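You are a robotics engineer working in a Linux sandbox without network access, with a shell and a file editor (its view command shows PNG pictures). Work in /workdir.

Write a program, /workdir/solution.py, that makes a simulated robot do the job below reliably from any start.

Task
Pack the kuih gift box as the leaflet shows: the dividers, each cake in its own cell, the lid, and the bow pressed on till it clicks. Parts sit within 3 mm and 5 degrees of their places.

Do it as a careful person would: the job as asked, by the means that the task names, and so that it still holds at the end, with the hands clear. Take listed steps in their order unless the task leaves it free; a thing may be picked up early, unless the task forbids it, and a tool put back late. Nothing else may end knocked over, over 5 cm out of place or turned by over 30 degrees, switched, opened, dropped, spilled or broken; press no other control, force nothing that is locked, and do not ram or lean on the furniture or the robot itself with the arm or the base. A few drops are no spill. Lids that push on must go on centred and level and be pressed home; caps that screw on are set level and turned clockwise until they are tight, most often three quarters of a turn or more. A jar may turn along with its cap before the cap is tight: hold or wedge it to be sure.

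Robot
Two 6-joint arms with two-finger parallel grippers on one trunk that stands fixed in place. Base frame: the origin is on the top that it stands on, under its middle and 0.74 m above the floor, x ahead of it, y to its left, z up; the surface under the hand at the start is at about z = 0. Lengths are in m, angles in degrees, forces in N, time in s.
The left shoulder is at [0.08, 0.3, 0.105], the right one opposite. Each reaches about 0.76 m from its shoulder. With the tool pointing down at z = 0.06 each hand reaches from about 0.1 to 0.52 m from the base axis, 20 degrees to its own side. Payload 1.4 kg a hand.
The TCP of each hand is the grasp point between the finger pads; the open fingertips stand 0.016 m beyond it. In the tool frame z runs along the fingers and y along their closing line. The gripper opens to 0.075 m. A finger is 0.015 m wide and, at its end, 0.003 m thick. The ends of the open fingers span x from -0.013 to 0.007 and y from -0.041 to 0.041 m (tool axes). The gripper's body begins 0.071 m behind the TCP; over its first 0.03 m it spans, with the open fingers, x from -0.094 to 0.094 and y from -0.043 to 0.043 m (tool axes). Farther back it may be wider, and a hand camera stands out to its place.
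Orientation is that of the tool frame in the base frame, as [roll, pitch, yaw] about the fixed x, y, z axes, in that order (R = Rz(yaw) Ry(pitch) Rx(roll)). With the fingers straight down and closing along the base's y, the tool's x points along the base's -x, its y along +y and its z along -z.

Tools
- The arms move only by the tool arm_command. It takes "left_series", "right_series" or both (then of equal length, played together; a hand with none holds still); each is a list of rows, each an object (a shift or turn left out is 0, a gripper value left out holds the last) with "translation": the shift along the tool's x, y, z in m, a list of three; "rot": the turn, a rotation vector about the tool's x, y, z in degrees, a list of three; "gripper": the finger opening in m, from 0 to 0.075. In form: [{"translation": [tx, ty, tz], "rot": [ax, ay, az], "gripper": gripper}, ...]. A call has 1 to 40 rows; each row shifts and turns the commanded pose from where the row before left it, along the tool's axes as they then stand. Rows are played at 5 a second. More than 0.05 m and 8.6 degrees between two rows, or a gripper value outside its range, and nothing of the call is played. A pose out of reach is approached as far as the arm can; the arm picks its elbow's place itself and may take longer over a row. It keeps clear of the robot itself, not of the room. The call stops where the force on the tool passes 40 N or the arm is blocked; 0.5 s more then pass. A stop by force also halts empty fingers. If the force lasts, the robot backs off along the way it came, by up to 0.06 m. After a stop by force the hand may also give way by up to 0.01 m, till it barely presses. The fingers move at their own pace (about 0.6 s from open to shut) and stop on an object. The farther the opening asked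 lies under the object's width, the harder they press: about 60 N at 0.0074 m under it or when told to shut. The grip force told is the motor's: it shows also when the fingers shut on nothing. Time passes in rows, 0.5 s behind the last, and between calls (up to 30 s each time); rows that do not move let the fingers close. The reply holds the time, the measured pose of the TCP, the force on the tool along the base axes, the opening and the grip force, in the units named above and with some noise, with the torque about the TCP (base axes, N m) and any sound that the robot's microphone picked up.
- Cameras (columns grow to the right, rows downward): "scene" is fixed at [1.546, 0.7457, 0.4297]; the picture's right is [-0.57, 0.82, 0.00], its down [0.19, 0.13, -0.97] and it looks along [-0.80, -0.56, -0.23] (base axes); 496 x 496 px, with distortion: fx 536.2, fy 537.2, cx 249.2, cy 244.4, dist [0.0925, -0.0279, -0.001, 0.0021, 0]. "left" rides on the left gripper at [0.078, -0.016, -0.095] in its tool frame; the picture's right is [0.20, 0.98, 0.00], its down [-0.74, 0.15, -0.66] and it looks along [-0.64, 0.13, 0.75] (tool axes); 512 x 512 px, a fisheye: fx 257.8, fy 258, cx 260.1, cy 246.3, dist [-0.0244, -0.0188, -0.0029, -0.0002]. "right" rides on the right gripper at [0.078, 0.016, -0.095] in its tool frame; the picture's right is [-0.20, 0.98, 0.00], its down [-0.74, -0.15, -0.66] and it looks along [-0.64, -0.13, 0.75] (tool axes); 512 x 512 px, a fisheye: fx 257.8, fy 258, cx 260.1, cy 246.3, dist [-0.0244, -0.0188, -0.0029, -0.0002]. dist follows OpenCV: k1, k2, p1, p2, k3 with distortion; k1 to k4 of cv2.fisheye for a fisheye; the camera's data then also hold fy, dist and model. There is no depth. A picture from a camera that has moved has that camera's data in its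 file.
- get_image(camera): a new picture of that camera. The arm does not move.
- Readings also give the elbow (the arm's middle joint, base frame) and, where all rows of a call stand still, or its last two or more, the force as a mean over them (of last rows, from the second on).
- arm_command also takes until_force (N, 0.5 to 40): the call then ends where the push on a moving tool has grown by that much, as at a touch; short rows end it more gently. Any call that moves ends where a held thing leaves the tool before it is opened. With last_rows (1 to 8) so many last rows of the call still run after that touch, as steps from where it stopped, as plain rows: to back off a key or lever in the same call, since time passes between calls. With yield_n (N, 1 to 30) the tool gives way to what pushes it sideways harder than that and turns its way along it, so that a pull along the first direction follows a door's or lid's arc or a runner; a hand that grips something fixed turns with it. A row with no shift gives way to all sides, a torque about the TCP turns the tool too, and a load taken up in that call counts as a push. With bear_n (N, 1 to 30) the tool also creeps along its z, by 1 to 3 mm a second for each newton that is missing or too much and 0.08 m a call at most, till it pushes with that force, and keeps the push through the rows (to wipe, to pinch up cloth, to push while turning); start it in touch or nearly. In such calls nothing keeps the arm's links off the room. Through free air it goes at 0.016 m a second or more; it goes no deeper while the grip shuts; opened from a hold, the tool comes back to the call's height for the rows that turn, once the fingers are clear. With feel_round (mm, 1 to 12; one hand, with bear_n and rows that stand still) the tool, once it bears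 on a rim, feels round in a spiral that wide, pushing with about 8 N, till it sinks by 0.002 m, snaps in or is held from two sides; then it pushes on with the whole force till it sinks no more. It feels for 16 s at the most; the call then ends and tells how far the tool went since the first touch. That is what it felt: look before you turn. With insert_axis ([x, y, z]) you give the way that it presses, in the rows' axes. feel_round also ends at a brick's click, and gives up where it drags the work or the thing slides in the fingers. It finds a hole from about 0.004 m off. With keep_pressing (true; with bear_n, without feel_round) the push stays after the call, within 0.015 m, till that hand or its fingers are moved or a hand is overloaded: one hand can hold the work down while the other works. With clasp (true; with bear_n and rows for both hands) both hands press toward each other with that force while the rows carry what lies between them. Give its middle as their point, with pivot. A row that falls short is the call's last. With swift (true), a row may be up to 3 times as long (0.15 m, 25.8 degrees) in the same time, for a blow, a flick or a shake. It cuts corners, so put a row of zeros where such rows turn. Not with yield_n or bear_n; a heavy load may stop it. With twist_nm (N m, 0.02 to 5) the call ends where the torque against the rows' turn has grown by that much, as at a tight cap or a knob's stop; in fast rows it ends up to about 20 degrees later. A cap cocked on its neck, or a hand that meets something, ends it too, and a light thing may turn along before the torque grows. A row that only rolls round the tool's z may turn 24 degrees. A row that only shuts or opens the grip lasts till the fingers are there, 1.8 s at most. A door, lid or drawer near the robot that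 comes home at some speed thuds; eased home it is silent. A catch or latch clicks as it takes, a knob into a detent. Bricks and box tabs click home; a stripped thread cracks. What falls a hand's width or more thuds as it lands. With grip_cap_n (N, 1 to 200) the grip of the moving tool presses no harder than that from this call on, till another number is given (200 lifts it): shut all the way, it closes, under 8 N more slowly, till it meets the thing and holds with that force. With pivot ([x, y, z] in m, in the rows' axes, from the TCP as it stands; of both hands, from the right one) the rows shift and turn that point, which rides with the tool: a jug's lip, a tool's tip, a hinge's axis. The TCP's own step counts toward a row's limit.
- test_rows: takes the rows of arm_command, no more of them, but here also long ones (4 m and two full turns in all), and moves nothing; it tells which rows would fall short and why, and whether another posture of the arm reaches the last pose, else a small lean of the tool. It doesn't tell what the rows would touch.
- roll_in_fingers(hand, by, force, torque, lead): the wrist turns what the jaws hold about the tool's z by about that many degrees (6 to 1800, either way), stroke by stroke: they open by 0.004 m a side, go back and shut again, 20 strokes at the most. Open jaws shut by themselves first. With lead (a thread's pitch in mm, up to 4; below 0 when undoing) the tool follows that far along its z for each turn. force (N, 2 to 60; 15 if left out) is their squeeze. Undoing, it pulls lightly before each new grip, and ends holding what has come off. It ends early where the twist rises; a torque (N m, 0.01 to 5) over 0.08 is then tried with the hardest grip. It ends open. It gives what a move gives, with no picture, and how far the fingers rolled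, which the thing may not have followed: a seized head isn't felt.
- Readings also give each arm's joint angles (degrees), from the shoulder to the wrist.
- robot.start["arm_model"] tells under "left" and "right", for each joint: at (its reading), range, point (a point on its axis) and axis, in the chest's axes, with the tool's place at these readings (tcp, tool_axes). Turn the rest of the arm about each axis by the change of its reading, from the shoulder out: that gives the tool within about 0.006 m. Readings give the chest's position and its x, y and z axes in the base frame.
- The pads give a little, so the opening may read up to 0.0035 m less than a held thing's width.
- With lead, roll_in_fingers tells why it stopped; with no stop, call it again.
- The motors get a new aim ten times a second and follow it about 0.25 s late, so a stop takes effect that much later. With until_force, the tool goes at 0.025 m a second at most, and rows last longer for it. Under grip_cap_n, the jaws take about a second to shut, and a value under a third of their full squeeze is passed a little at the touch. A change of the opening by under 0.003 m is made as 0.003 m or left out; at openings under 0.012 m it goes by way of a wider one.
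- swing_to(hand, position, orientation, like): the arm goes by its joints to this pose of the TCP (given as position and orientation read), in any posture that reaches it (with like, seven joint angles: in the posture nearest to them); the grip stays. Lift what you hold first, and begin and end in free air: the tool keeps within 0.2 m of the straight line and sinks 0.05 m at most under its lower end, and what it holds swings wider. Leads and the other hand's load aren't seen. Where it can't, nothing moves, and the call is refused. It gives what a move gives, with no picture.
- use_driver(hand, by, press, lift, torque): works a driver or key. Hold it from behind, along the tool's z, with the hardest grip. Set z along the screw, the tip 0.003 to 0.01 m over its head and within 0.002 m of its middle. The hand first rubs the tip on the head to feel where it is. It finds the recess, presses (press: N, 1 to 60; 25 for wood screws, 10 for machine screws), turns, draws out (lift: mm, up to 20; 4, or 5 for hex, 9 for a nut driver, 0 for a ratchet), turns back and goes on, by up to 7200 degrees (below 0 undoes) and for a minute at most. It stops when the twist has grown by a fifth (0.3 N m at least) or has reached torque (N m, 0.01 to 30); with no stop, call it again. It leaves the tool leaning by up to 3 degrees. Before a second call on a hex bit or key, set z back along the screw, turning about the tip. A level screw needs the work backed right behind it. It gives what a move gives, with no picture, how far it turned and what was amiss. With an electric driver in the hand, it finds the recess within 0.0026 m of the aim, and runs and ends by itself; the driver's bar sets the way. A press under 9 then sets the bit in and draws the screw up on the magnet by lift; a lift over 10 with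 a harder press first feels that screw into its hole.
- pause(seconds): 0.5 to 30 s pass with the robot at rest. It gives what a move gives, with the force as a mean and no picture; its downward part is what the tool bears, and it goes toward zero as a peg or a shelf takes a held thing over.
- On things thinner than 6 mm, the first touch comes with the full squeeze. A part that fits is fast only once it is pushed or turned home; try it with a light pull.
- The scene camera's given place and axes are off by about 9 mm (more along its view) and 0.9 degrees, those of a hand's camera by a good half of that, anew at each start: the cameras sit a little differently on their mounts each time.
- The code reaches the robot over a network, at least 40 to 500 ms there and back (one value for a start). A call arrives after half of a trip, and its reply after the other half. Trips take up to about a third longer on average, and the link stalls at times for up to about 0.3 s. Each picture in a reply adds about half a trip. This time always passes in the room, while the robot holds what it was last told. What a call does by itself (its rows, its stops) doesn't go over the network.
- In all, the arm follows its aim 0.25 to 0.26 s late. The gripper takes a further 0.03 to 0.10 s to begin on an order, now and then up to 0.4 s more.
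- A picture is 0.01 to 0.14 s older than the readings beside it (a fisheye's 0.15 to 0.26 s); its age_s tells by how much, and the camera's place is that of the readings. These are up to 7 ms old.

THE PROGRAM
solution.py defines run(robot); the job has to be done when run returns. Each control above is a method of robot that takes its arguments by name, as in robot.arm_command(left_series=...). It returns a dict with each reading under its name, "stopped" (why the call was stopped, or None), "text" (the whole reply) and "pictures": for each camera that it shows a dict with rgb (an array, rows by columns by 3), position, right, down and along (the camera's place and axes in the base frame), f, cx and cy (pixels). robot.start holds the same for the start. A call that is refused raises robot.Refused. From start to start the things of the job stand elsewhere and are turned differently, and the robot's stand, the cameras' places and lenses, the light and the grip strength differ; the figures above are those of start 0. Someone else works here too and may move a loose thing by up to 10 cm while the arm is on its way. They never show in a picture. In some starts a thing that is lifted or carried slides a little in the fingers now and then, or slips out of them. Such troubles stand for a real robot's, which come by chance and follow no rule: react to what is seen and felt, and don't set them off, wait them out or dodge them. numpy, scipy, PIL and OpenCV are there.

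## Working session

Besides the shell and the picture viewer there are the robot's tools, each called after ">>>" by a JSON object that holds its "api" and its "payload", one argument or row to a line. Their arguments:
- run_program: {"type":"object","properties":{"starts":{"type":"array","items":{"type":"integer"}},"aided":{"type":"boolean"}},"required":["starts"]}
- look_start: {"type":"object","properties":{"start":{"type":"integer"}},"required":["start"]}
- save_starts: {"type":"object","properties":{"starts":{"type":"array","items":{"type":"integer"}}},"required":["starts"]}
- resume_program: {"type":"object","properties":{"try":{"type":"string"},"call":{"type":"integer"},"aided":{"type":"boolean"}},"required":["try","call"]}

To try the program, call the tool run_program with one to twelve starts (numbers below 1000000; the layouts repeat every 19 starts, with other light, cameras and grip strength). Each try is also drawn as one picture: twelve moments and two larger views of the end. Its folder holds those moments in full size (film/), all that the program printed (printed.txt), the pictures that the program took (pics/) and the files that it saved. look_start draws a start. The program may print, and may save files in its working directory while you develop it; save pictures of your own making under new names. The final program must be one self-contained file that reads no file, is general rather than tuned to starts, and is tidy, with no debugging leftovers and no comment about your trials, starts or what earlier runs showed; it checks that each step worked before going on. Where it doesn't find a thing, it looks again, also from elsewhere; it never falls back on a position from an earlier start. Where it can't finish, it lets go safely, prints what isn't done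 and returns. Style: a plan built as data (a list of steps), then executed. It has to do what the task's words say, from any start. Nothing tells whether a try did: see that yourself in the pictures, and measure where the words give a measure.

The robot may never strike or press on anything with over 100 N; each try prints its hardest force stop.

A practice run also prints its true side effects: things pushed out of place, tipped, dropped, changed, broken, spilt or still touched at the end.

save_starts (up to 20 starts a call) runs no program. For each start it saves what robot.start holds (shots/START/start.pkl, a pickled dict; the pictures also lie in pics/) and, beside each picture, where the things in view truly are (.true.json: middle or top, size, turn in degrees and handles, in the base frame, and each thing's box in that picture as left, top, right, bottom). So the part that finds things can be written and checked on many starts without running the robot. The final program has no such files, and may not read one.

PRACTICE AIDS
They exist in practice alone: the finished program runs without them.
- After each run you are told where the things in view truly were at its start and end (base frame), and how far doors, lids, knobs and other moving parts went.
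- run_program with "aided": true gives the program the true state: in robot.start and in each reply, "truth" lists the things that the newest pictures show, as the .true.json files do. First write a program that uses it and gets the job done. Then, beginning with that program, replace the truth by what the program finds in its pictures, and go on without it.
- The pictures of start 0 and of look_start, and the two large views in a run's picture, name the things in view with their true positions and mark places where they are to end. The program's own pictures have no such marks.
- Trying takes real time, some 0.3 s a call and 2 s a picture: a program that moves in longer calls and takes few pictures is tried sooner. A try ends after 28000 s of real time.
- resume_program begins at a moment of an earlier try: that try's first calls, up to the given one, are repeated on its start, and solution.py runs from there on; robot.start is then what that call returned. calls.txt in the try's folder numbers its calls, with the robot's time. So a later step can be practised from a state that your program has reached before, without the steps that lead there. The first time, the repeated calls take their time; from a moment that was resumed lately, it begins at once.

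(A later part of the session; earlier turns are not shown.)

```bash
cd /workdir/dev; cat src/i_ways.py
```

```text
# ---------------------------------------------------------------- choosing grips

def pinch(x, low, tilt):
    """The tool in a thing's axes, its pads at x and its lowest point at low (mm), tilted by so many degrees."""
    rise = (9 if tilt > 0 else 1) * np.sin(tilt * DEG) + 8 * np.cos(tilt * DEG)
    return shift(x * MM, 0, (low + rise) * MM) @ leaning(tilt) @ shift(2 * MM, 0, -6 * MM)


def fingertip(tilt):
    """The tool, tilted by so many degrees, with its shut fingertips at the origin."""
    return leaning(tilt) @ shift(-np.minimum(3 + np.asarray(tilt) / 3, 6.5) * MM, 0, -14.5 * MM)


def side_tip(tilt, roll):
    """The tool, tilted, splayed and rolled onto either side, with its lower fingertip at the origin."""
    return leaning(tilt) @ about(2, roll * np.pi / 2) @ shift(-3 * MM, roll * (SPLAY / 2 + 2.7 * MM), -14 * MM)


def dipped(grasp, height, along, dip):
    """A divider in this grip on its way into its place: raised, moved ahead, and its far end dipped (degrees)."""
    ahead = -np.sign(grasp[..., 0, 0])
    far_end = shift(ahead * LENGTH / 2)
    return shift(ahead * along, 0, height - FLOOR) @ far_end @ about(1, ahead * dip * DEG) @ inv(far_end)


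@contextlib.contextmanager
def supposing(places):
    """Lets things stand elsewhere, each on what it stands on now, for the length of a thought."""
    known = {thing: thing.local for thing in places}
    try:
        for thing in places:
            thing.local = places[thing]
        yield
    finally:
        for thing in places:
            thing.local = known[thing]


def shares(parts):
    """Weights for these parts by which each family counts the same."""
    families = [part.family for part in parts]
    return np.array([1 / families.count(family) / len(set(families)) for family in families])


class Hold:
    """The ways to grip a kind of thing: variants (tool pose, cost), each in all turns of the thing's symmetry.

    The fingers open by spare beyond its width, and never shut farther on a soft thing than it gives (mm).
    """

    def __init__(self, turns, variants, width, spare, force, give=None):
        poses, costs = zip(*variants)
        self.turns = about(2, np.arange(turns) * 2 * np.pi / turns)[:, None]
        self.grasps = self.turns @ np.array(poses)
        self.costs, self.width, self.spare, self.force = np.array(costs), width * MM, spare * MM, force
        self.shut = (width - give) * MM if give else 0


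def upright(low, tilts, cost=0):
    return [(pinch(0, low, tilt), cost + ((tilt - 12) / 30) ** 2) for tilt in tilts]


CAKE_TILTS = (-8, 2, 12, 20, 28, 35, 42)
DIVIDER = Hold(2, [(pinch(x, 12.5, tilt), (tilt / 50) ** 4 + max(-x - 50 + tilt / 3, 0) ** 2 / 1500)
                   for x in (-77, -70, -62, -54, -46, -8) for tilt in (0, 10, 20, 28, 35, 41, 46, 50, 53, 55)]
               + [(pinch(12, 12.5, tilt), .5 + abs(tilt) / 40) for tilt in (-20, -10, 0, 10)]
               + [(pinch(-83, 12.5, tilt), (tilt / 50) ** 4 + .5) for tilt in (46, 50, 53, 56, 59)], 3, 14, 200)
HOLDS = {
    'yellow divider': DIVIDER,
    'white divider': DIVIDER,
    **{tint + ' cake': Hold(4, upright(6, CAKE_TILTS) + upright(13, CAKE_TILTS, 1.5), 32, 18.4, 1, 7.7)
       for tint in ('pink', 'yellow', 'blue', 'green')},
    'red cake': Hold(24, upright(4.5, CAKE_TILTS), 34, 18.7, 1, 8),
    'lid': Hold(4, [(about(2, turn * DEG) @ pose, cost) for turn in range(0, 90, 15)
                    for pose, cost in upright(21.5, (0, 10, 18, 25, 32, 38, 44))], 15.6, 22, 200),
    'bow': Hold(24, upright(13, CAKE_TILTS), 45, 17, 4, 13.5),
    'box': Hold(4, [(shift(0, 91.5 * MM) @ about(2, turn) @ pinch(x, 23, tilt), (tilt / 45) ** 2 + abs(x) / 150)
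                    for turn in (0, np.pi) for x in (-59, 0, 59) for tilt in (0, 12, 24, 36, 46)], 3, 18, 30),
}
RUN_UP = 7.3 * MM       # gentle fingers shut 3 mm at a time: from this far off their third step takes a soft thing
PICK_LIFTS = ((0, 0), (.012, .003), (.028, .028))       # up and back along the tool: at the thing, above it, hovering
PUT_LIFTS = ((0, 0), (.05, 0))
DRAW = 55 * MM                                          # how far a divider may be drawn out and still stand in its slot
DIP = 4.5
SPLAY = 50 * MM
LID_BEARINGS = square(78, 16, 3)                        # where a fingertip may bear on the lid to slide it (mm)
FOOTPRINTS = dict(box=(92, 92), lid=(96, 96), rack=(89, 60))      # half their sides (mm)


def footing(plan, thing, poses):
    """The least room round a flat thing at each pose."""
    points = np.array(brick(*np.linspace(-1, 1, 13) * np.c_[list(FOOTPRINTS[thing.kind])], [0]))
    return View.sample(plan, World.cells(apply(poses, points * MM))).min(-1)


class Slides:
    """The poses to which a flat thing can be slid over a floor plan, and how long the way to each is."""

    def __init__(self, thing, plan, turns=0):
        nodes = np.moveaxis(np.mgrid[-35:36, -35:36, -turns:turns + 1], 0, -1)
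        self.nodes, self.start, self.pitch = nodes.reshape(-1, 3), thing.pose, np.array([.012, .012, 7.5 * DEG])
        home, room = len(self.nodes) // 2, np.full(len(self.nodes), -1.)
        poses = self.poses(self.nodes)
        roomy = View.sample(plan, World.cells(poses[:, :3, 3])) > min(FOOTPRINTS[thing.kind]) * MM - .015
        roomy[home] = True
        room[roomy] = footing(plan, thing, poses[roomy])
        free = np.flatnonzero(room >= min(room[home] - MM, 5 * MM))
        a, b = free[cKDTree(self.nodes[free]).query_pairs(1.8, output_type='ndarray').T]
        tight = 5 * np.exp(-(room[a] + room[b]) / .015) + 120 * np.exp(-(room[a] + room[b]) / .006)
        weights = norm((self.nodes[a] - self.nodes[b]) * self.pitch * [1, 1, .15]) * (1 + tight)
        self.lengths, self.before = dijkstra(csr_matrix((weights, (a, b)), room.shape * 2), False, home, True)
        self.goals = np.flatnonzero(np.isfinite(self.lengths))

    def poses(self, nodes):
        x, y, turn = (nodes * self.pitch).T
        return shift(x, y) @ self.start @ about(2, turn)

    def path(self, goal):
        """The poses on the way to a goal, smoothed."""
        way = [goal]
        while self.before[way[0]] >= 0:
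            way.insert(0, self.before[way[0]])
        nodes = self.nodes[np.pad(way, 2, 'edge')]
        return self.poses((nodes[:-2] + nodes[1:-1] + nodes[2:]) / 3)


@dataclass
class Way:
    """One way to put a part in: the arm, the thing, the tool in the thing's axes and the thing's place in the box."""
    cost: float
    arm: Arm
    thing: Thing
    grasp: np.ndarray
    place: np.ndarray


@dataclass
class Haul:
    """One way to slide a thing: the fingers' opening, its poses and the tool's, and where things stand after it."""
    arm: Arm
    thing: Thing
    opening: float
    path: np.ndarray
    poses: np.ndarray
    after: dict

    @property
    def grasp(self):
        return inv(self.path[0]) @ self.poses[0]

    def sweep(self):
        """Balls that fill the room that it takes."""
        hand = self.arm.balls(self.arm.joints_for(np.r_[self.poses, raised(self.poses, *PICK_LIFTS[-1])]), self.opening)
        return np.concatenate([*hand, *carry(self.path, self.thing.bulk.balls)])


class Planner(Mover):
    """Weighs the grips by reach and by room."""

    def __init__(self, robot):
        super().__init__(robot)
        self.packed, self.clicked, self.setbacks = {}, False, 0

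    def gape(self, thing):
        """How far the fingers open to take a thing; in a cell there is less room."""
        hold = HOLDS[thing.kind]
        in_box = thing.family == 'cake' and self.level(thing.kind, thing.pose) == FLOOR
        return hold.width + (RUN_UP if in_box else hold.spare)

    def efforts(self, arm, poses, lifts, opening=None, but=(), least=MM):
        """The cost of having the tool at each pose and above it; room counts if an opening is given."""
        q = arm.joints_for(np.array([raised(poses, *lift) for lift in lifts]))
        cost = arm.strain(q).max(0)
        able = np.isfinite(cost)
        if opening is not None and able.any():
            room = self.room(arm, q[:, able], opening, but, alone=True).min(0)
            cost[able] += np.where(room > least, 3 * MM / np.maximum(room - least + MM, MM), np.inf)
        return cost

    def grasps(self, thing):
        """The tool's possible poses in a thing's axes, by turn and variant; a held thing has but one variant."""
        hold = HOLDS[thing.kind]
        return hold.turns @ inv(thing.local) if self.holder(thing) else hold.grasps

    def picks(self, arm, thing, but=()):
        hold = HOLDS[thing.kind]
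        if self.holder(thing):
            return np.where((np.arange(len(hold.turns))[:, None] == 0) & (arm.held is thing), 0, np.inf)
        under = [self.rack] * ('divider' in thing.kind) + [self.tray] * ('cake' in thing.kind)
        poses = thing.pose @ hold.grasps
        return hold.costs + self.efforts(arm, poses, PICK_LIFTS, self.gape(thing), (thing, *under, *but))

    def puts(self, arm, part, boxes, but=None):
        places, grasps = (boxes @ part.place)[..., None, None, :, :], self.grasps(self.spares(part)[0])
        opening = but and HOLDS[part.kind].width + 5 * MM
        if part.family != 'divider':
            return self.efforts(arm, places @ grasps, PUT_LIFTS, opening, but)
        elbow = arm.joints_for(places @ dipped(grasps, .032, .002, DIP) @ grasps)[..., 2] / DEG
        stretch = np.where(elbow > 8, 4 * np.exp((8 - elbow) / 6), np.inf)
        return self.efforts(arm, raised(places @ grasps, .008), PUT_LIFTS, opening, but) + stretch

    def spares(self, part):
        """The things that may serve as a part: the one that was taken for it, or else those not yet packed."""
        if part in self.packed:
            return [self.packed[part]]
        return [thing for thing in self.found(*self.packed.values()) if thing.kind == part.kind]

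    def way(self, part, things=None):
        """The best way to put a part in with the box where it stands, or None."""
        best, grasps = None, self.grasps(self.spares(part)[0])
        for arm, thing in itertools.product(self.arms, things or self.spares(part)):
            picks = self.picks(arm, thing)
            if np.isfinite(picks).any():
                puts = self.puts(arm, part, self.box.pose, (thing,))
                costs = picks.min(0) + puts.min(0) + .3 * norm(arm.pose[:3, 3] - thing.pose[:3, 3])
                k = (costs + self.dice.random(len(costs)) * max(self.setbacks - 1, 0)).argmin()
                if costs[k] < (best.cost if best else np.inf):
                    grasp = grasps[picks[:, k].argmin(), k]
                    best = Way(costs[k], arm, thing, grasp, part.place @ grasps[puts[:, k].argmin(), k] @ inv(grasp))
        return best

    def righting(self, cake):
        """The best arm, grasp and tool pose to stand a tumbled cake on the table, as nearly upright as it goes."""
        aside, depths = np.array(brick((0, -2, 2), (0, 5, 10), [0])).T[:2]
        pads, tilts, choices = shift(2 * MM, aside * MM, -(6 + depths) * MM), np.arange(-30, 57, 4), []
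        rolled = shift(z=cake.shape.middle[2]) @ about(1, np.arange(0, 360, 8) * DEG)
        grasps = (HOLDS[cake.kind].turns[:, None] @ rolled[:, None] @ pads).reshape(-1, len(depths), 4, 4)
        spots = GRID[::5, ::5][self.floor_plan(cake)[::5, ::5] > .045]
        slants = 12 * (1 - (leaning(tilts) @ inv(grasps[:, :1]))[..., 2, 2])
        for arm in self.arms:
            picks = self.efforts(arm, cake.pose @ grasps, PICK_LIFTS, self.gape(cake), [cake], -2 * MM)
            picks += np.where((cake.pose @ grasps)[..., 2, 0] < .53, depths / 10 + abs(aside) / 5, np.inf)
            headings = np.arctan2(*(spots - arm.chain.base[:2]).T[::-1])
            tools = flat(*spots.T, headings, .016)[:, None] @ leaning(tilts)
            puts = self.efforts(arm, tools @ pads[0], PUT_LIFTS, self.gape(cake), [cake])
            puts += 3 * norm(spots - cake.pose[:2, 3])[:, None]
            costs = picks.min(1)[:, None] + slants + puts.min(0)
            k, tilt = np.unravel_index(costs.argmin(), costs.shape)
            grasp, tool = grasps[k, picks[k].argmin()], tools[puts[:, tilt].argmin(), tilt] @ pads[picks[k].argmin()]
            lowest = apply(tool @ inv(grasp), np.concatenate(cake.shape.corners))[:, 2].min()
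            choices.append((costs.min(), arm, grasp, raised(tool, MM - lowest)))
        cost, *best = min(choices, key=lambda choice: choice[0])
        if np.isinf(cost):
            raise Setback(f'there is no way to take up the fallen {cake.kind}')
        return best

    def drag(self, thing, path, *but):
        """The best haul that leads a thing along a path in a grip, or None; things in but are no obstacle."""
        grasps, gape, choices = HOLDS[thing.kind].grasps.reshape(-1, 4, 4), self.gape(thing), []
        for arm in (arm for arm in self.arms if arm.held is None):
            cost = self.picks(arm, thing, but).ravel() + arm.strain(arm.joints_for(path[:, None] @ grasps)).max(0)
            choices += [(cost[k], arm, path @ grasps[k]) for k in np.argsort(cost)[:8] if np.isfinite(cost[k])]
        for _, arm, poses in sorted(choices, key=lambda choice: choice[0]):
            q = arm.joints_for(np.r_[poses, [raised(poses[-1], *PICK_LIFTS[-1])]])
            riding = thing, thing.parent, *self.contents(thing, thing.parent or thing)
            room = self.room(arm, q, gape, (*riding, *but), alone=True)
            if np.isfinite(arm.strain(q)).all() and room.min() > (6 * MM if thing is self.box else MM):
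                return Haul(arm, thing, gape, path, poses, {thing: path[-1]})

    def beyond(self, points, reach):
        """How far past a reach each point lies from the arm that is nearer to it."""
        return np.maximum(np.min([norm((points - arm.chain.base)[..., :2]) for arm in self.arms], 0) - reach, 0)

    def too_far(self, dividers):
        """How much nearer a divider at each pose has to come for an easy grip; told by where the wrist would be."""
        return self.beyond(apply(dividers, [(-.205, 0, 0), (.205, 0, 0)]), .472).min(-1)

    def swing(self, but):
        """The rack's pose that has its dividers best in reach; it stays so near its place that it may be left there."""
        rack, plan = self.rack, self.floor_plan(self.rack, *but)
        aside, turn = np.array(brick(np.linspace(-.03, .03, 7), np.linspace(-22, 22, 9) * DEG, [0])).T[:2]
        poses = np.r_[[rack.pose], (rack.pose if rack.home is None else rack.home) @ flat(0, aside, turn)]
        worst = self.too_far(poses[:, None] @ np.array([divider.local for divider in self.contents(rack)])).max(-1)
        fuss = np.array([apart(rack.pose, pose) @ [.1, .02] for pose in poses]) + .01 * (np.arange(len(poses)) > 0)
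        rooms = footing(plan, rack, poses)
        costs = np.maximum(worst - DRAW + .015, 0) + fuss
        return poses[np.where(rooms >= min(rooms[0], 4 * MM), costs, np.inf).argmin()]

    def drawn_out(self, divider, rack):
        """Where a divider is best drawn to along its slot, with the rack at this pose."""
        start = rack @ divider.local
        lack = self.too_far(start)
        ends = start @ shift(np.array([-1, 1]) * min(lack + .01, DRAW) - divider.local[0, 3])
        end = ends[self.too_far(ends).argmin()]
        return start if lack < .02 or self.too_far(end) > lack - .012 else end

    def tugs(self, *but):
        """The hauls that bring far dividers within reach along their slots; the first also swings the rack."""
        rack, hauls, after, marks = self.rack, [], {}, np.linspace(0, 1, 6)
        goal = self.swing(but) if self.contents(rack) else None
        for divider in sorted(self.contents(rack), key=lambda divider: self.too_far(divider.pose)):
            with supposing(after):
                end = self.drawn_out(divider, goal)
                swung = between(rack.pose, goal, marks) @ divider.local
                path = np.r_[swung, between(swung[-1], end, marks[1:])]
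                haul = apart(divider.pose, end) @ [1, .1] > .01 and self.drag(divider, path, *but)
            if haul:
                haul.after = {rack: goal, divider: inv(goal) @ end}
                hauls, after = hauls + [haul], after | haul.after
        return hauls

    def touches(self, but):
        """For each arm: the tool poses with a fingertip on the lid, their costs and their sides of its middle."""
        spots, touches = apply(self.lid.pose, np.array(LID_BEARINGS) * MM), []
        tilts, yaws = np.arange(30, 73, 6), np.arange(-30, 31, 10)[:, None, None]
        for arm, roll in itertools.product(self.arms, (-1, 1)):
            headings = np.arctan2(*(spots - arm.chain.base).T[1::-1]) + yaws * DEG
            poses = (frame(spots) @ about(2, headings) @ side_tip(tilts, roll)[:, None]).reshape(-1, 4, 4)
            costs = self.efforts(arm, raised(poses, 6 * MM), PICK_LIFTS, SPLAY, but) + poses[:, 2, 2] / 3
            sides, able = np.resize(unit((spots - self.lid.pose[:3, 3])[:, :2]), (len(poses), 2)), costs < 1.8
            touches += [(arm, poses[able], costs[able], sides[able])] * int(able.any())
        return touches

    def rub(self, touches, path, *but):
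        """The best haul that draws the lid along a path, trailing behind a fingertip; or None."""
        moves, but, least, best = path @ inv(path[0]), (self.lid, *but), 3.5, None
        for arm, starts, efforts, sides in touches:
            askew = 4 * (1 - sides @ unit(moves[-1, :2, 3]))
            some = np.argsort(efforts + askew + self.efforts(arm, moves[-1] @ starts, PICK_LIFTS))[:40]
            poses = moves[:, None] @ starts[some]
            efforts = np.maximum(efforts[some], self.efforts(arm, poses[-1], PICK_LIFTS, SPLAY, but))
            efforts += askew[some] + self.efforts(arm, poses[::3], PICK_LIFTS[:1], SPLAY, but).max(0)
            if efforts.min() < least:
                least = efforts.min()
                best = Haul(arm, self.lid, SPLAY, path, poses[:, efforts.argmin()], {self.lid: path[-1]})
        return best

    def lid_lack(self, poses):
        """How much nearer the lid has to come for an easy grip on its stud."""
        return self.beyond(poses[..., :3, 3], .6)

    def lid_haul(self, *but):
        """The best haul that brings the lid within reach or nearer to it, or None; things in but are no obstacle."""
        but = [*but, *self.contents(*but)]
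        slides, touches = Slides(self.lid, self.floor_plan(self.lid, *but)), self.touches(but)
        goals = slides.poses(slides.nodes[slides.goals])
        costs = self.lid_lack(goals) + .1 * slides.lengths[slides.goals]
        for _ in range(40):
            k = costs.argmin()
            if costs[k] > self.lid_lack(self.lid.pose) - .01:
                return None
            haul = self.rub(touches, slides.path(slides.goals[k]), *but)
            if haul:
                return haul
            costs[norm((goals - goals[k])[:, :3, 3]) < .02] = np.inf

    def poke(self, point):
        """The best arm and tool pose to press on a point from above."""
        tilts, choices = np.arange(0, 50, 5), []
        for arm in self.arms:
            poses = frame(point) @ about(2, np.arctan2(*(point - arm.chain.base)[1::-1])) @ fingertip(tilts)
            costs = self.efforts(arm, poses, ((-.01, 0), (.04, 0))) + tilts / 30 + norm(arm.pose[:3, 3] - point)
            choices.append((costs.min(), arm, poses[costs.argmin()]))
        return min(choices, key=lambda choice: choice[0])[1:]

    def ease(self, parts):
        """What these parts cost on average with the box where it stands; it weighs most that the first can go in."""
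        costs = [[way.cost if way else 20 for way in (self.way(part, [thing]) for thing in self.spares(part))]
                 for part in parts]
        return shares(parts) @ [np.mean(each) for each in costs] + 40 * (min(costs[0]) >= 20)

    def guess_ease(self, parts, poses):
        """The same for the box at each of many poses, going by the reach alone."""
        total = np.zeros(len(poses))
        for part, share in zip(parts, shares(parts)):
            costs = np.full((len(self.spares(part)), len(poses)), 20.)
            for arm in self.arms:
                picks = np.array([self.picks(arm, thing, (self.box,)).min(0) for thing in self.spares(part)])
                if np.isfinite(picks).any():
                    costs = np.minimum(costs, (picks[:, None] + self.puts(arm, part, poses).min(1)).min(-1))
            total += share * costs.mean(0)
        return total

    def stand(self, parts, hauls=()):
        """The haul to a better stand for the box, clear of other hauls, and the turn of its axes there; or None."""
        box, after = self.box, {thing: place for haul in hauls for thing, place in haul.after.items()}
        swept = np.concatenate([haul.sweep() for haul in hauls] + [[(0, 0, 9, 0)]])
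        with supposing(after):
            now = self.ease(parts) if box.bulk.gap(box.pose, swept) > 5 * MM else np.inf
        if now < 2:
            return None
        slides = Slides(box, self.floor_plan(box), 12)
        column, row, turn = slides.nodes[slides.goals].T
        goals = slides.goals[((column + row) % 2 == 0) & (turn % 2 == 0)]
        goals = goals[footing(self.floor_plan(box, balls=swept), box, slides.poses(slides.nodes[goals])) > .011]
        labels = np.array([0] if self.contents(box) else [0, np.pi / 2])
        goals, labels = np.repeat(goals, len(labels)), np.tile(labels, len(goals))
        poses, fuss = slides.poses(slides.nodes[goals]) @ about(2, labels), .5 + slides.lengths[goals] * .7
        with supposing(after):
            rough = fuss + self.guess_ease(parts, poses)
        best = None
        for tried in range(60):
            if not rough.min(initial=np.inf) < now - .1 or best and tried > 14:
                break
            k = rough.argmin()
            alike = (norm((poses - poses[k])[:, :3, 3]) < .03) & (abs(wrap(yaw_of(poses) - yaw_of(poses[k]))) < .3)
            rough[alike] = np.inf
            with supposing(after | {box: poses[k]}):
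                cost = self.ease(parts) + fuss[k]
            drag = cost < now and self.drag(box, slides.path(goals[k]))
            if drag:
                now, best = cost, (drag, labels[k])
        return best
```

```bash
cd /workdir/dev; cat lb.sh lg.sh res.sh dr2.sh; cat xf.py; ls ../runs | tail -12; grep -n -i "setback\|drop\|gave" ../runs/091_start140/printed.txt | head -30
```

```text
#!/bin/bash
# lb.sh RUN pattern before after : compact log round every match
sed 's/ miss.*//; s/stopped in row \([0-9]*\) ([a-z ]*): the held thing left the tool.*/LEFT@\1/; s/; the commanded pose.*//; s/lag \[[^]]*\] //; s/  */ /g; s/\[ /[/g' ../runs/$1/log.txt | grep -B${3:-4} -A${4:-0} -- "$2" | cut -c1-${W:-150}
#!/bin/bash
# lg.sh RUN from-pattern n : compact log
sed 's/ miss.*//; s/stopped in row \([0-9]*\) ([a-z ]*): the held thing left the tool.*/LEFT@\1/; s/; the commanded pose.*//; s/lag \[[^]]*\] //; s/  */ /g; s/\[ /[/g' ../runs/$1/log.txt | grep -A${3:-30} -m1 -- "$2" | cut -c1-${W:-150}
#!/bin/bash
# res.sh RUN k0 [k1]: builds a solution that resumes at step k0
cd /workdir/dev; sed "s/RUN/$1/; s/K0/$2/g; s/K1/${3:-30}/" xr.py > /tmp/xr.py; python3 build.py /tmp/xr.py; grep "CK $2 " ../runs/$1/log.txt
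#!/bin/bash
# dr2.sh RUN|- k0 k1 seed prob
cd /workdir/dev; r="'$1/ck_$2.pkl'"; [ $1 = - ] && r=None
sed "s#RESUME#$r#; s/K0/$2/g; s/K1/$3/; s/SEED/$4/; s/PROB/$5/" xdrop2.py > /tmp/xr.py; python3 build.py /tmp/xr.py; [ $1 = - ] || grep "CK $2 " ../runs/$1/log.txt
import sys;sys.path.insert(0,'/workdir/dev')
from harness import *
def job(W):
    try:steps(W,range(len(PLAN)));print('ALL DONE')
    except Setback as e:print('GAVE UP',e);ck(W,'fail')
    W.let_go()
def run(robot):main(robot,job)
090_start133
090_start134
090_start135
090_start136
090_start137
090_start138
091_start139
091_start140
091_start141
091_start142
091_start143
091_start144
1:DROP pink cake 0 box [ 0.5 61.9 20.2] tray [ 222.4 -234.6]
2:Setback: forced drop
3:Setback: the hand was stopped
4:Setback: the hand met something
5:Setback: the pink cake is not where it was
6:Setback: the hand met something
7:Setback: the grip on the pink cake is amiss
8:Setback: the hand was stopped
9:GAVE UP too many setbacks
```

```bash
cd /workdir/dev; cat xdrop2.py; W=190 ./lg.sh 091_start140 "DROP" 90
```

```text
import sys;sys.path.insert(0,'/workdir/dev')
from harness import *
DONE=set();rng=np.random.default_rng()
@patch(Mover,'go')
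def _(f,W,arm,goal,grip=None):
    t=arm.held
    if t is None or t.family!='cake' or t.tumbled or t in DONE:return f(W,arm,goal,grip)
    DONE.add(t)
    if rng.random()>PROB:return f(W,arm,goal,grip)
    route=W.route(arm,goal);R=W.robot
    for q in route[:-1]:arm.follow([q],.025,free=True)
    def cmd(**kw):
        rows=kw[arm.side+'_series'];i=int(rng.uniform(.1,.9)*len(rows));rows[i]['gripper']=.04
        kw[arm.side+'_series']=rows[:i+3]
        del R.arm_command;r=R.arm_command(**kw);r['stopped']='forced drop';return r
    R.arm_command=cmd
    arm.follow([route[-1]],.025,free=True)
    tr=[x for x in R.get_image(camera=arm.side)['truth']+R.get_image(camera='scene')['truth'] if 'cake' in x['name'] and x['name'].split()[0]==t.kind.split()[0]]
    x=min(tr,key=lambda x:norm(arm.pose[:2,3]-x['centre'][:2]))
    say('DROP',t.kind,x['tilt'],'box',(inv(W.box.pose)@np.r_[x['centre'],1])[:3]*1e3,'tray',(inv(W.tray.pose)@np.r_[x['centre'],1])[:2]*1e3)
    raise Setback('forced drop')
@patch(Packer,'righting')
def _(f,W,cake):
    a,g,goal=r=f(W,cake);log('RIGHT',cake.kind,'tilt %.0f %s pick %.0f put %.0f -> %.0f at %s'%(np.arccos(cake.pose[2,2])/DEG,a.side,np.arccos(-(cake.pose@g)[2,2])/DEG,np.arccos(-goal[2,2])/DEG,np.arccos((goal@inv(g))[2,2])/DEG,goal[:3,3]*1e3));return r
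def job(W):
    try:steps(W,range(K0,K1));print('ALL DONE')
    except Setback as e:print('GAVE UP',e);ck(W,'fail')
    W.let_go()
def run(robot):main(robot,job,resume=RESUME)
DROP pink cake 0 box [0.5 61.9 20.2] tray [222.4 -234.6]
SETBACK forced drop
 166 t284 l 4 p [372.5 205.7 76.4] F [1.4 -0.8 0.1] w39.6 g0.0 
 167 t288 l 13 p [358.8 211.2 129.4] F [0.8 0. -0.7] w39.6 g0.1 
look 55 left pc:73,68/791/1935/138 | [372.6 202.6 39.3] t27 y35 m0.82
 169 t298 l 11 p [395. 205.2 125.5] F [-4.6 1.5 -2.4] w39.6 g0.0 
look 56 left pc:83,91/661/1717/180 | [378.4 200.1 16.9] t16 y36 m0.87
 171 t309 l 11 p [377.4 209. 111.9] F [0.6 -0.2 -0.4] w39.6 g0.1 
look 57 left pc:78,89/468/1965/175 | [381.5 203.1 19.6] t32 y-55 m0.85
RIGHT pink cake tilt 32 left pick 23 put 10 -> 2 at [220. 180. 26.7]
 173 t323 l 9 p [365.4 207.1 82.8] F [2.5 -0.9 1.1] w50.4 g0.1 
 174 t324 l 2 p [365.7 207.3 83. ] F [-0.8 -0.3 -0.7] w39.6 g0.1 
look 58 left pc:62,74/845/2535/145 | [381.8 203.9 21.3] t34 y-55 m0.81
 176 t327 l 7 p [374.5 203.8 46.4] F [-0.2 0.3 1. ] w39.6 g0.0 
look 59 left pc:39,71/302/3880/139 | [383.1 203.1 17.6] t32 y-50 m0.76
 178 t330 l 4 p [376.4 201.8 27.6] F [-2.7 1.5 0.2] w39.6 g0.1 
 179 t331 l 3 p [376.8 202.1 27.9] F [-2.6 0. -0.3] w39.6 g0.0 
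 180 t332 l 2 p [376.8 202.1 27.9] F [-2. 0.2 0.3] w39.6 g0.0 
 181 t334 l 5 p [378.3 201.9 29. ] F [-0.9 0.1 1. ] w34.0 g0.8 
 182 t336 l 8 p [377.7 202. 68. ] F [-0.4 -0.7 0.4] w22.4 g0.1 LEFT@6
SETBACK the hand was stopped
 183 t338 l 4 p [377.7 202. 68. ] F [0.1 0. -0.2] w22.4 g0.1 
 184 t340 l 8 p [377.9 203.1 116.6] F [0.1 -0.8 -1.1] w22.4 g0.1 
 185 t343 l 14 p [395.5 214. 106.6] F [-0.1 0.5 0.3] w22.4 g0.0 
look 60 left pc:88,97/772/2249/161 | [379. 192.7 23.9] t34 y-141 m0.89
 187 t353 l 10 p [376.7 196.4 118.6] F [2. -0.1 0.5] w22.4 g0.1 
look 61 left pc:65,74/496/2136/146 | [384.3 194. 26.6] t39 y-140 m0.78
 189 t362 l 3 p [394.2 201.3 118. ] F [-2. 0.4 -1. ] w22.4 g0.1 
look 62 left pc:76,75/427/1928/179 | [383. 196.2 18.7] t21 y40 m0.83
RIGHT pink cake tilt 21 left pick 23 put 6 -> 2 at [397.2 121.5 26.3]
 191 t376 l 13 p [367.1 200.1 83.1] F [2.1 -0.7 0.6] w50.4 g0.0 
 192 t377 l 2 p [366.7 200.3 82.8] F [1. -0.4 0.2] w39.6 g0.1 
look 63 left pc:69,74/876/3265/120 | [382.7 195.8 19.2] t22 y40 m0.78
 194 t380 l 7 p [378.2 197.1 52.5] F [-1.4 0.3 4.5] w39.6 g0.2 
look 64 left pc:69,88/679/3606/128 | [382.4 195.7 19.9] t22 y40 m0.76
 196 t383 l 4 p [379.5 197.7 47.4] F [-1.8 0.5 11.7] w39.2 g0.1 
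SETBACK the hand met something
 197 t385 l 9 p [378.3 197.8 92. ] F [0. 0.5 -4. ] w39.6 g0.1 
 198 t388 l 12 p [406. 203.5 99.3] F [-4. 0.2 -1.2] w39.6 g0.1 
look 65 left pc:87,79/422/2193/179 | [388. 195.3 15.3] t20 y-51 m0.89
 200 t397 l 8 p [386.3 206.7 109. ] F [3.9 -0.3 1.4] w39.6 g0.1 
look 66 left pc:74,84/445/2086/165 | [388.2 196. 20.1] t22 y-53 m0.82
 202 t405 l 3 p [391.6 208.2 103.8] F [-2.1 -0.1 0.5] w39.6 g0.1 
look 67 left pc:74,87/441/2269/165 | [387.5 196.3 20.6] t21 y-53 m0.84
RIGHT pink cake tilt 21 left pick 33 put 14 -> 2 at [396.1 119.8 20.9]
 204 t417 l 8 p [370.9 186. 74.2] F [3.7 -1.6 1. ] w50.4 g0.0 
 205 t418 l 2 p [370.1 186.3 73.9] F [2.3 -0.9 0.3] w39.6 g0.1 
look 68 left pc:86,84/425/2933/128 | [384.5 194.9 17.8] t5 y-52 m0.88
SETBACK the pink cake is not where it was
 207 t423 l 14 p [394.5 202.1 113.9] F [-5.1 1.2 -2. ] w39.6 g0.1 
look 69 left pc:78,87/691/1888/179 | [388. 192.4 18.2] t23 y-55 m0.84
 209 t431 l 3 p [395.7 201.5 113.4] F [2.1 -0.3 0.2] w39.6 g0.1 
look 70 left pc:70,79/417/2021/175 | [388.9 191.9 17.7] t23 y-52 m0.80
 211 t441 l 7 p [370.8 205.8 104.6] F [3.5 -0.2 1.6] w39.6 g0.0 
look 71 left pc:28,77/549/2455/124 | [391.2 193.1 20.8] t23 y-54 m0.79
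RIGHT pink cake tilt 23 left pick 38 put 18 -> 2 at [395.3 122.5 25.4]
 213 t453 l 11 p [365.4 186.6 78.4] F [2.8 -0.5 1. ] w50.4 g0.0 
 214 t454 l 2 p [366.2 186.1 78.9] F [1.1 0. 0.8] w39.6 g0.1 
look 72 left pc:83,86/419/2787/129 | [389.2 193.6 22.1] t25 y-55 m0.77
 216 t457 l 7 p [380.2 190.5 50.2] F [0.6 -1.6 5.3] w39.6 g0.3 
look 73 left pc:73,74/387/3561/102 MISSED lid | [389.2 193.8 21.6] t27 y-56 m0.75
 218 t460 l 4 p [381.8 192. 44.6] F [-7.9 0.4 14.9] w39.6 g0.7 
SETBACK the hand met something
 219 t462 l 9 p [382. 191.1 90.6] F [5. -1.1 1.8] w39.6 g0.1 
 220 t465 l 10 p [383.4 202.9 114.1] F [-3. 0.5 -1.3] w39.6 g0.0 
look 74 left pc:76,63/327/1780/165 | [396.8 200.1 14.4] t30 y36 m0.83
 222 t475 l 7 p [420.2 211.2 99.2] F [-4.1 0.3 -1.4] w39.6 g0.1 
look 75 left pc:48,67/229/2286/167 | [395.2 200.1 16. ] t22 y-57 m0.74
 224 t484 l 4 p [402.5 211.9 103.1] F [2.1 -0.1 0.8] w39.6 g0.0 
look 76 left pc:75,72/441/2292/164 | [393.9 198.8 18.9] t26 y-57 m0.83
RIGHT pink cake tilt 26 left pick 29 put 6 -> 2 at [396.3 119.7 26.3]
 226 t497 l 10 p [375.1 190.2 79.4] F [2.8 -0.1 1.2] w50.4 g0.1 
 227 t498 l 2 p [375. 190.3 79.6] F [2.1 -0.2 0.6] w39.6 g0.0 
look 77 left pc:81,83/428/2487/129 | [393.7 199. 19.2] t26 y-58 m0.77
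 229 t501 l 7 p [386. 194.3 41.5] F [-0.8 -0.3 1.5] w39.6 g0.0 
look 78 left pc:82,82/473/3939/124 | [393.4 198.9 19.8] t26 y-57 m0.77
 231 t504 l 4 p [388.7 194.7 29.5] F [-1.1 -0.7 2.2] w39.6 g0.7 
 232 t505 l 3 p [389. 194.6 28.9] F [2.2 -1.3 -0.3] w39.6 g0.3 
 233 t506 l 3 p [388.9 194.6 28.6] F [-0.1 0.3 -0.8] w39.6 g0.6 
 234 t507 l 3 p [388.7 194.3 28.7] F [1.1 0.5 -1.3] w39.6 g0.8 
 235 t508 l 3 p [388.7 194.4 28.9] F [-0.7 -0.5 -0.5] w39.6 g0.8 
 236 t510 l 2 p [388.7 194.5 28.9] F [0.2 -0.2 -0.8] w39.6 g0.9 
 237 t516 l 5 p [388.7 194.5 28.9] F [-0. -0.4 -0.9] w39.6 g0.7 
 238 t517 l 2 p [388.7 194.5 29. ] F [-0.3 -0.6 -0.6] w39.6 g0.9 
 239 t518 l 2 p [388.7 194.5 29. ] F [0.2 -0.6 -0.8] w39.6 g1.2 
SETBACK the grip on the pink cake is amiss
 240 t520 l 8 p [387.1 194.7 76.8] F [-0.1 -1.1 -0.9] w39.6 g0.1 
 241 t522 l 8 p [396.2 210.6 105.2] F [-5.1 0.9 -2.1] w39.6 g0.0 
look 79 left pc:91,87/425/2210/162 | [392.3 197.5 19.4] t21 y36 m0.91
 243 t532 l 11 p [414.4 205. 108.2] F [-6.7 1.9 -2.4] w39.6 g0.0 
look 80 left pc:67,94/596/2347/151 | [386. 197.3 18.7] t2 y36 m0.87
```

```bash
cd /workdir/dev; cat mont.py | head -30; ls ../runs/091_start140 | head -20; python3 mont.py ../runs/091_start140/L055.jpg ../runs/091_start140/L056.jpg ../runs/091_start140/L057.jpg -c 3 -s 1
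```

```text
import sys,cv2,numpy as np
def mont(files,out,cols=3,scale=1.0,crop=None,rot=False):
    ims=[]
    for f in files:
        im=cv2.imread(f) if isinstance(f,str) else f
        if crop: im=im[crop[1]:crop[3],crop[0]:crop[2]]
        if rot: im=im[::-1,::-1]
        im=cv2.resize(im,None,fx=scale,fy=scale,interpolation=cv2.INTER_CUBIC if scale>1 else cv2.INTER_AREA)
        if isinstance(f,str): cv2.putText(im,f.split('/')[-1][:-4],(3,14),0,.5,(255,255,0),1)
        ims.append(im)
    H=max(i.shape[0] for i in ims);W=max(i.shape[1] for i in ims)
    ims=[np.pad(i,((0,H-i.shape[0]),(0,W-i.shape[1]),(0,0))) for i in ims]
    cols=min(cols,len(ims))
    while len(ims)%cols: ims.append(ims[0]*0)
    cv2.imwrite(out,np.vstack([np.hstack(ims[i:i+cols]) for i in range(0,len(ims),cols)]))
if __name__=='__main__':
    import argparse
    a=argparse.ArgumentParser();a.add_argument('f',nargs='+');a.add_argument('-c',type=int,default=3);a.add_argument('-s',type=float,default=1);a.add_argument('-k',type=int,nargs=4);a.add_argument('-r',action='store_true');a.add_argument('-o',default='/workdir/dev/v.png')
    a=a.parse_args();mont(a.f,a.o,a.c,a.s,a.k,a.r)
L001.jpg
L002.jpg
L003.jpg
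L004.jpg
L005.jpg
L006.jpg
L007.jpg
L008.jpg
L009.jpg
L010.jpg
L011.jpg
L012.jpg
L013.jpg
L014.jpg
L015.jpg
L016.jpg
L017.jpg
L018.jpg
L019.jpg
L020.jpg
```

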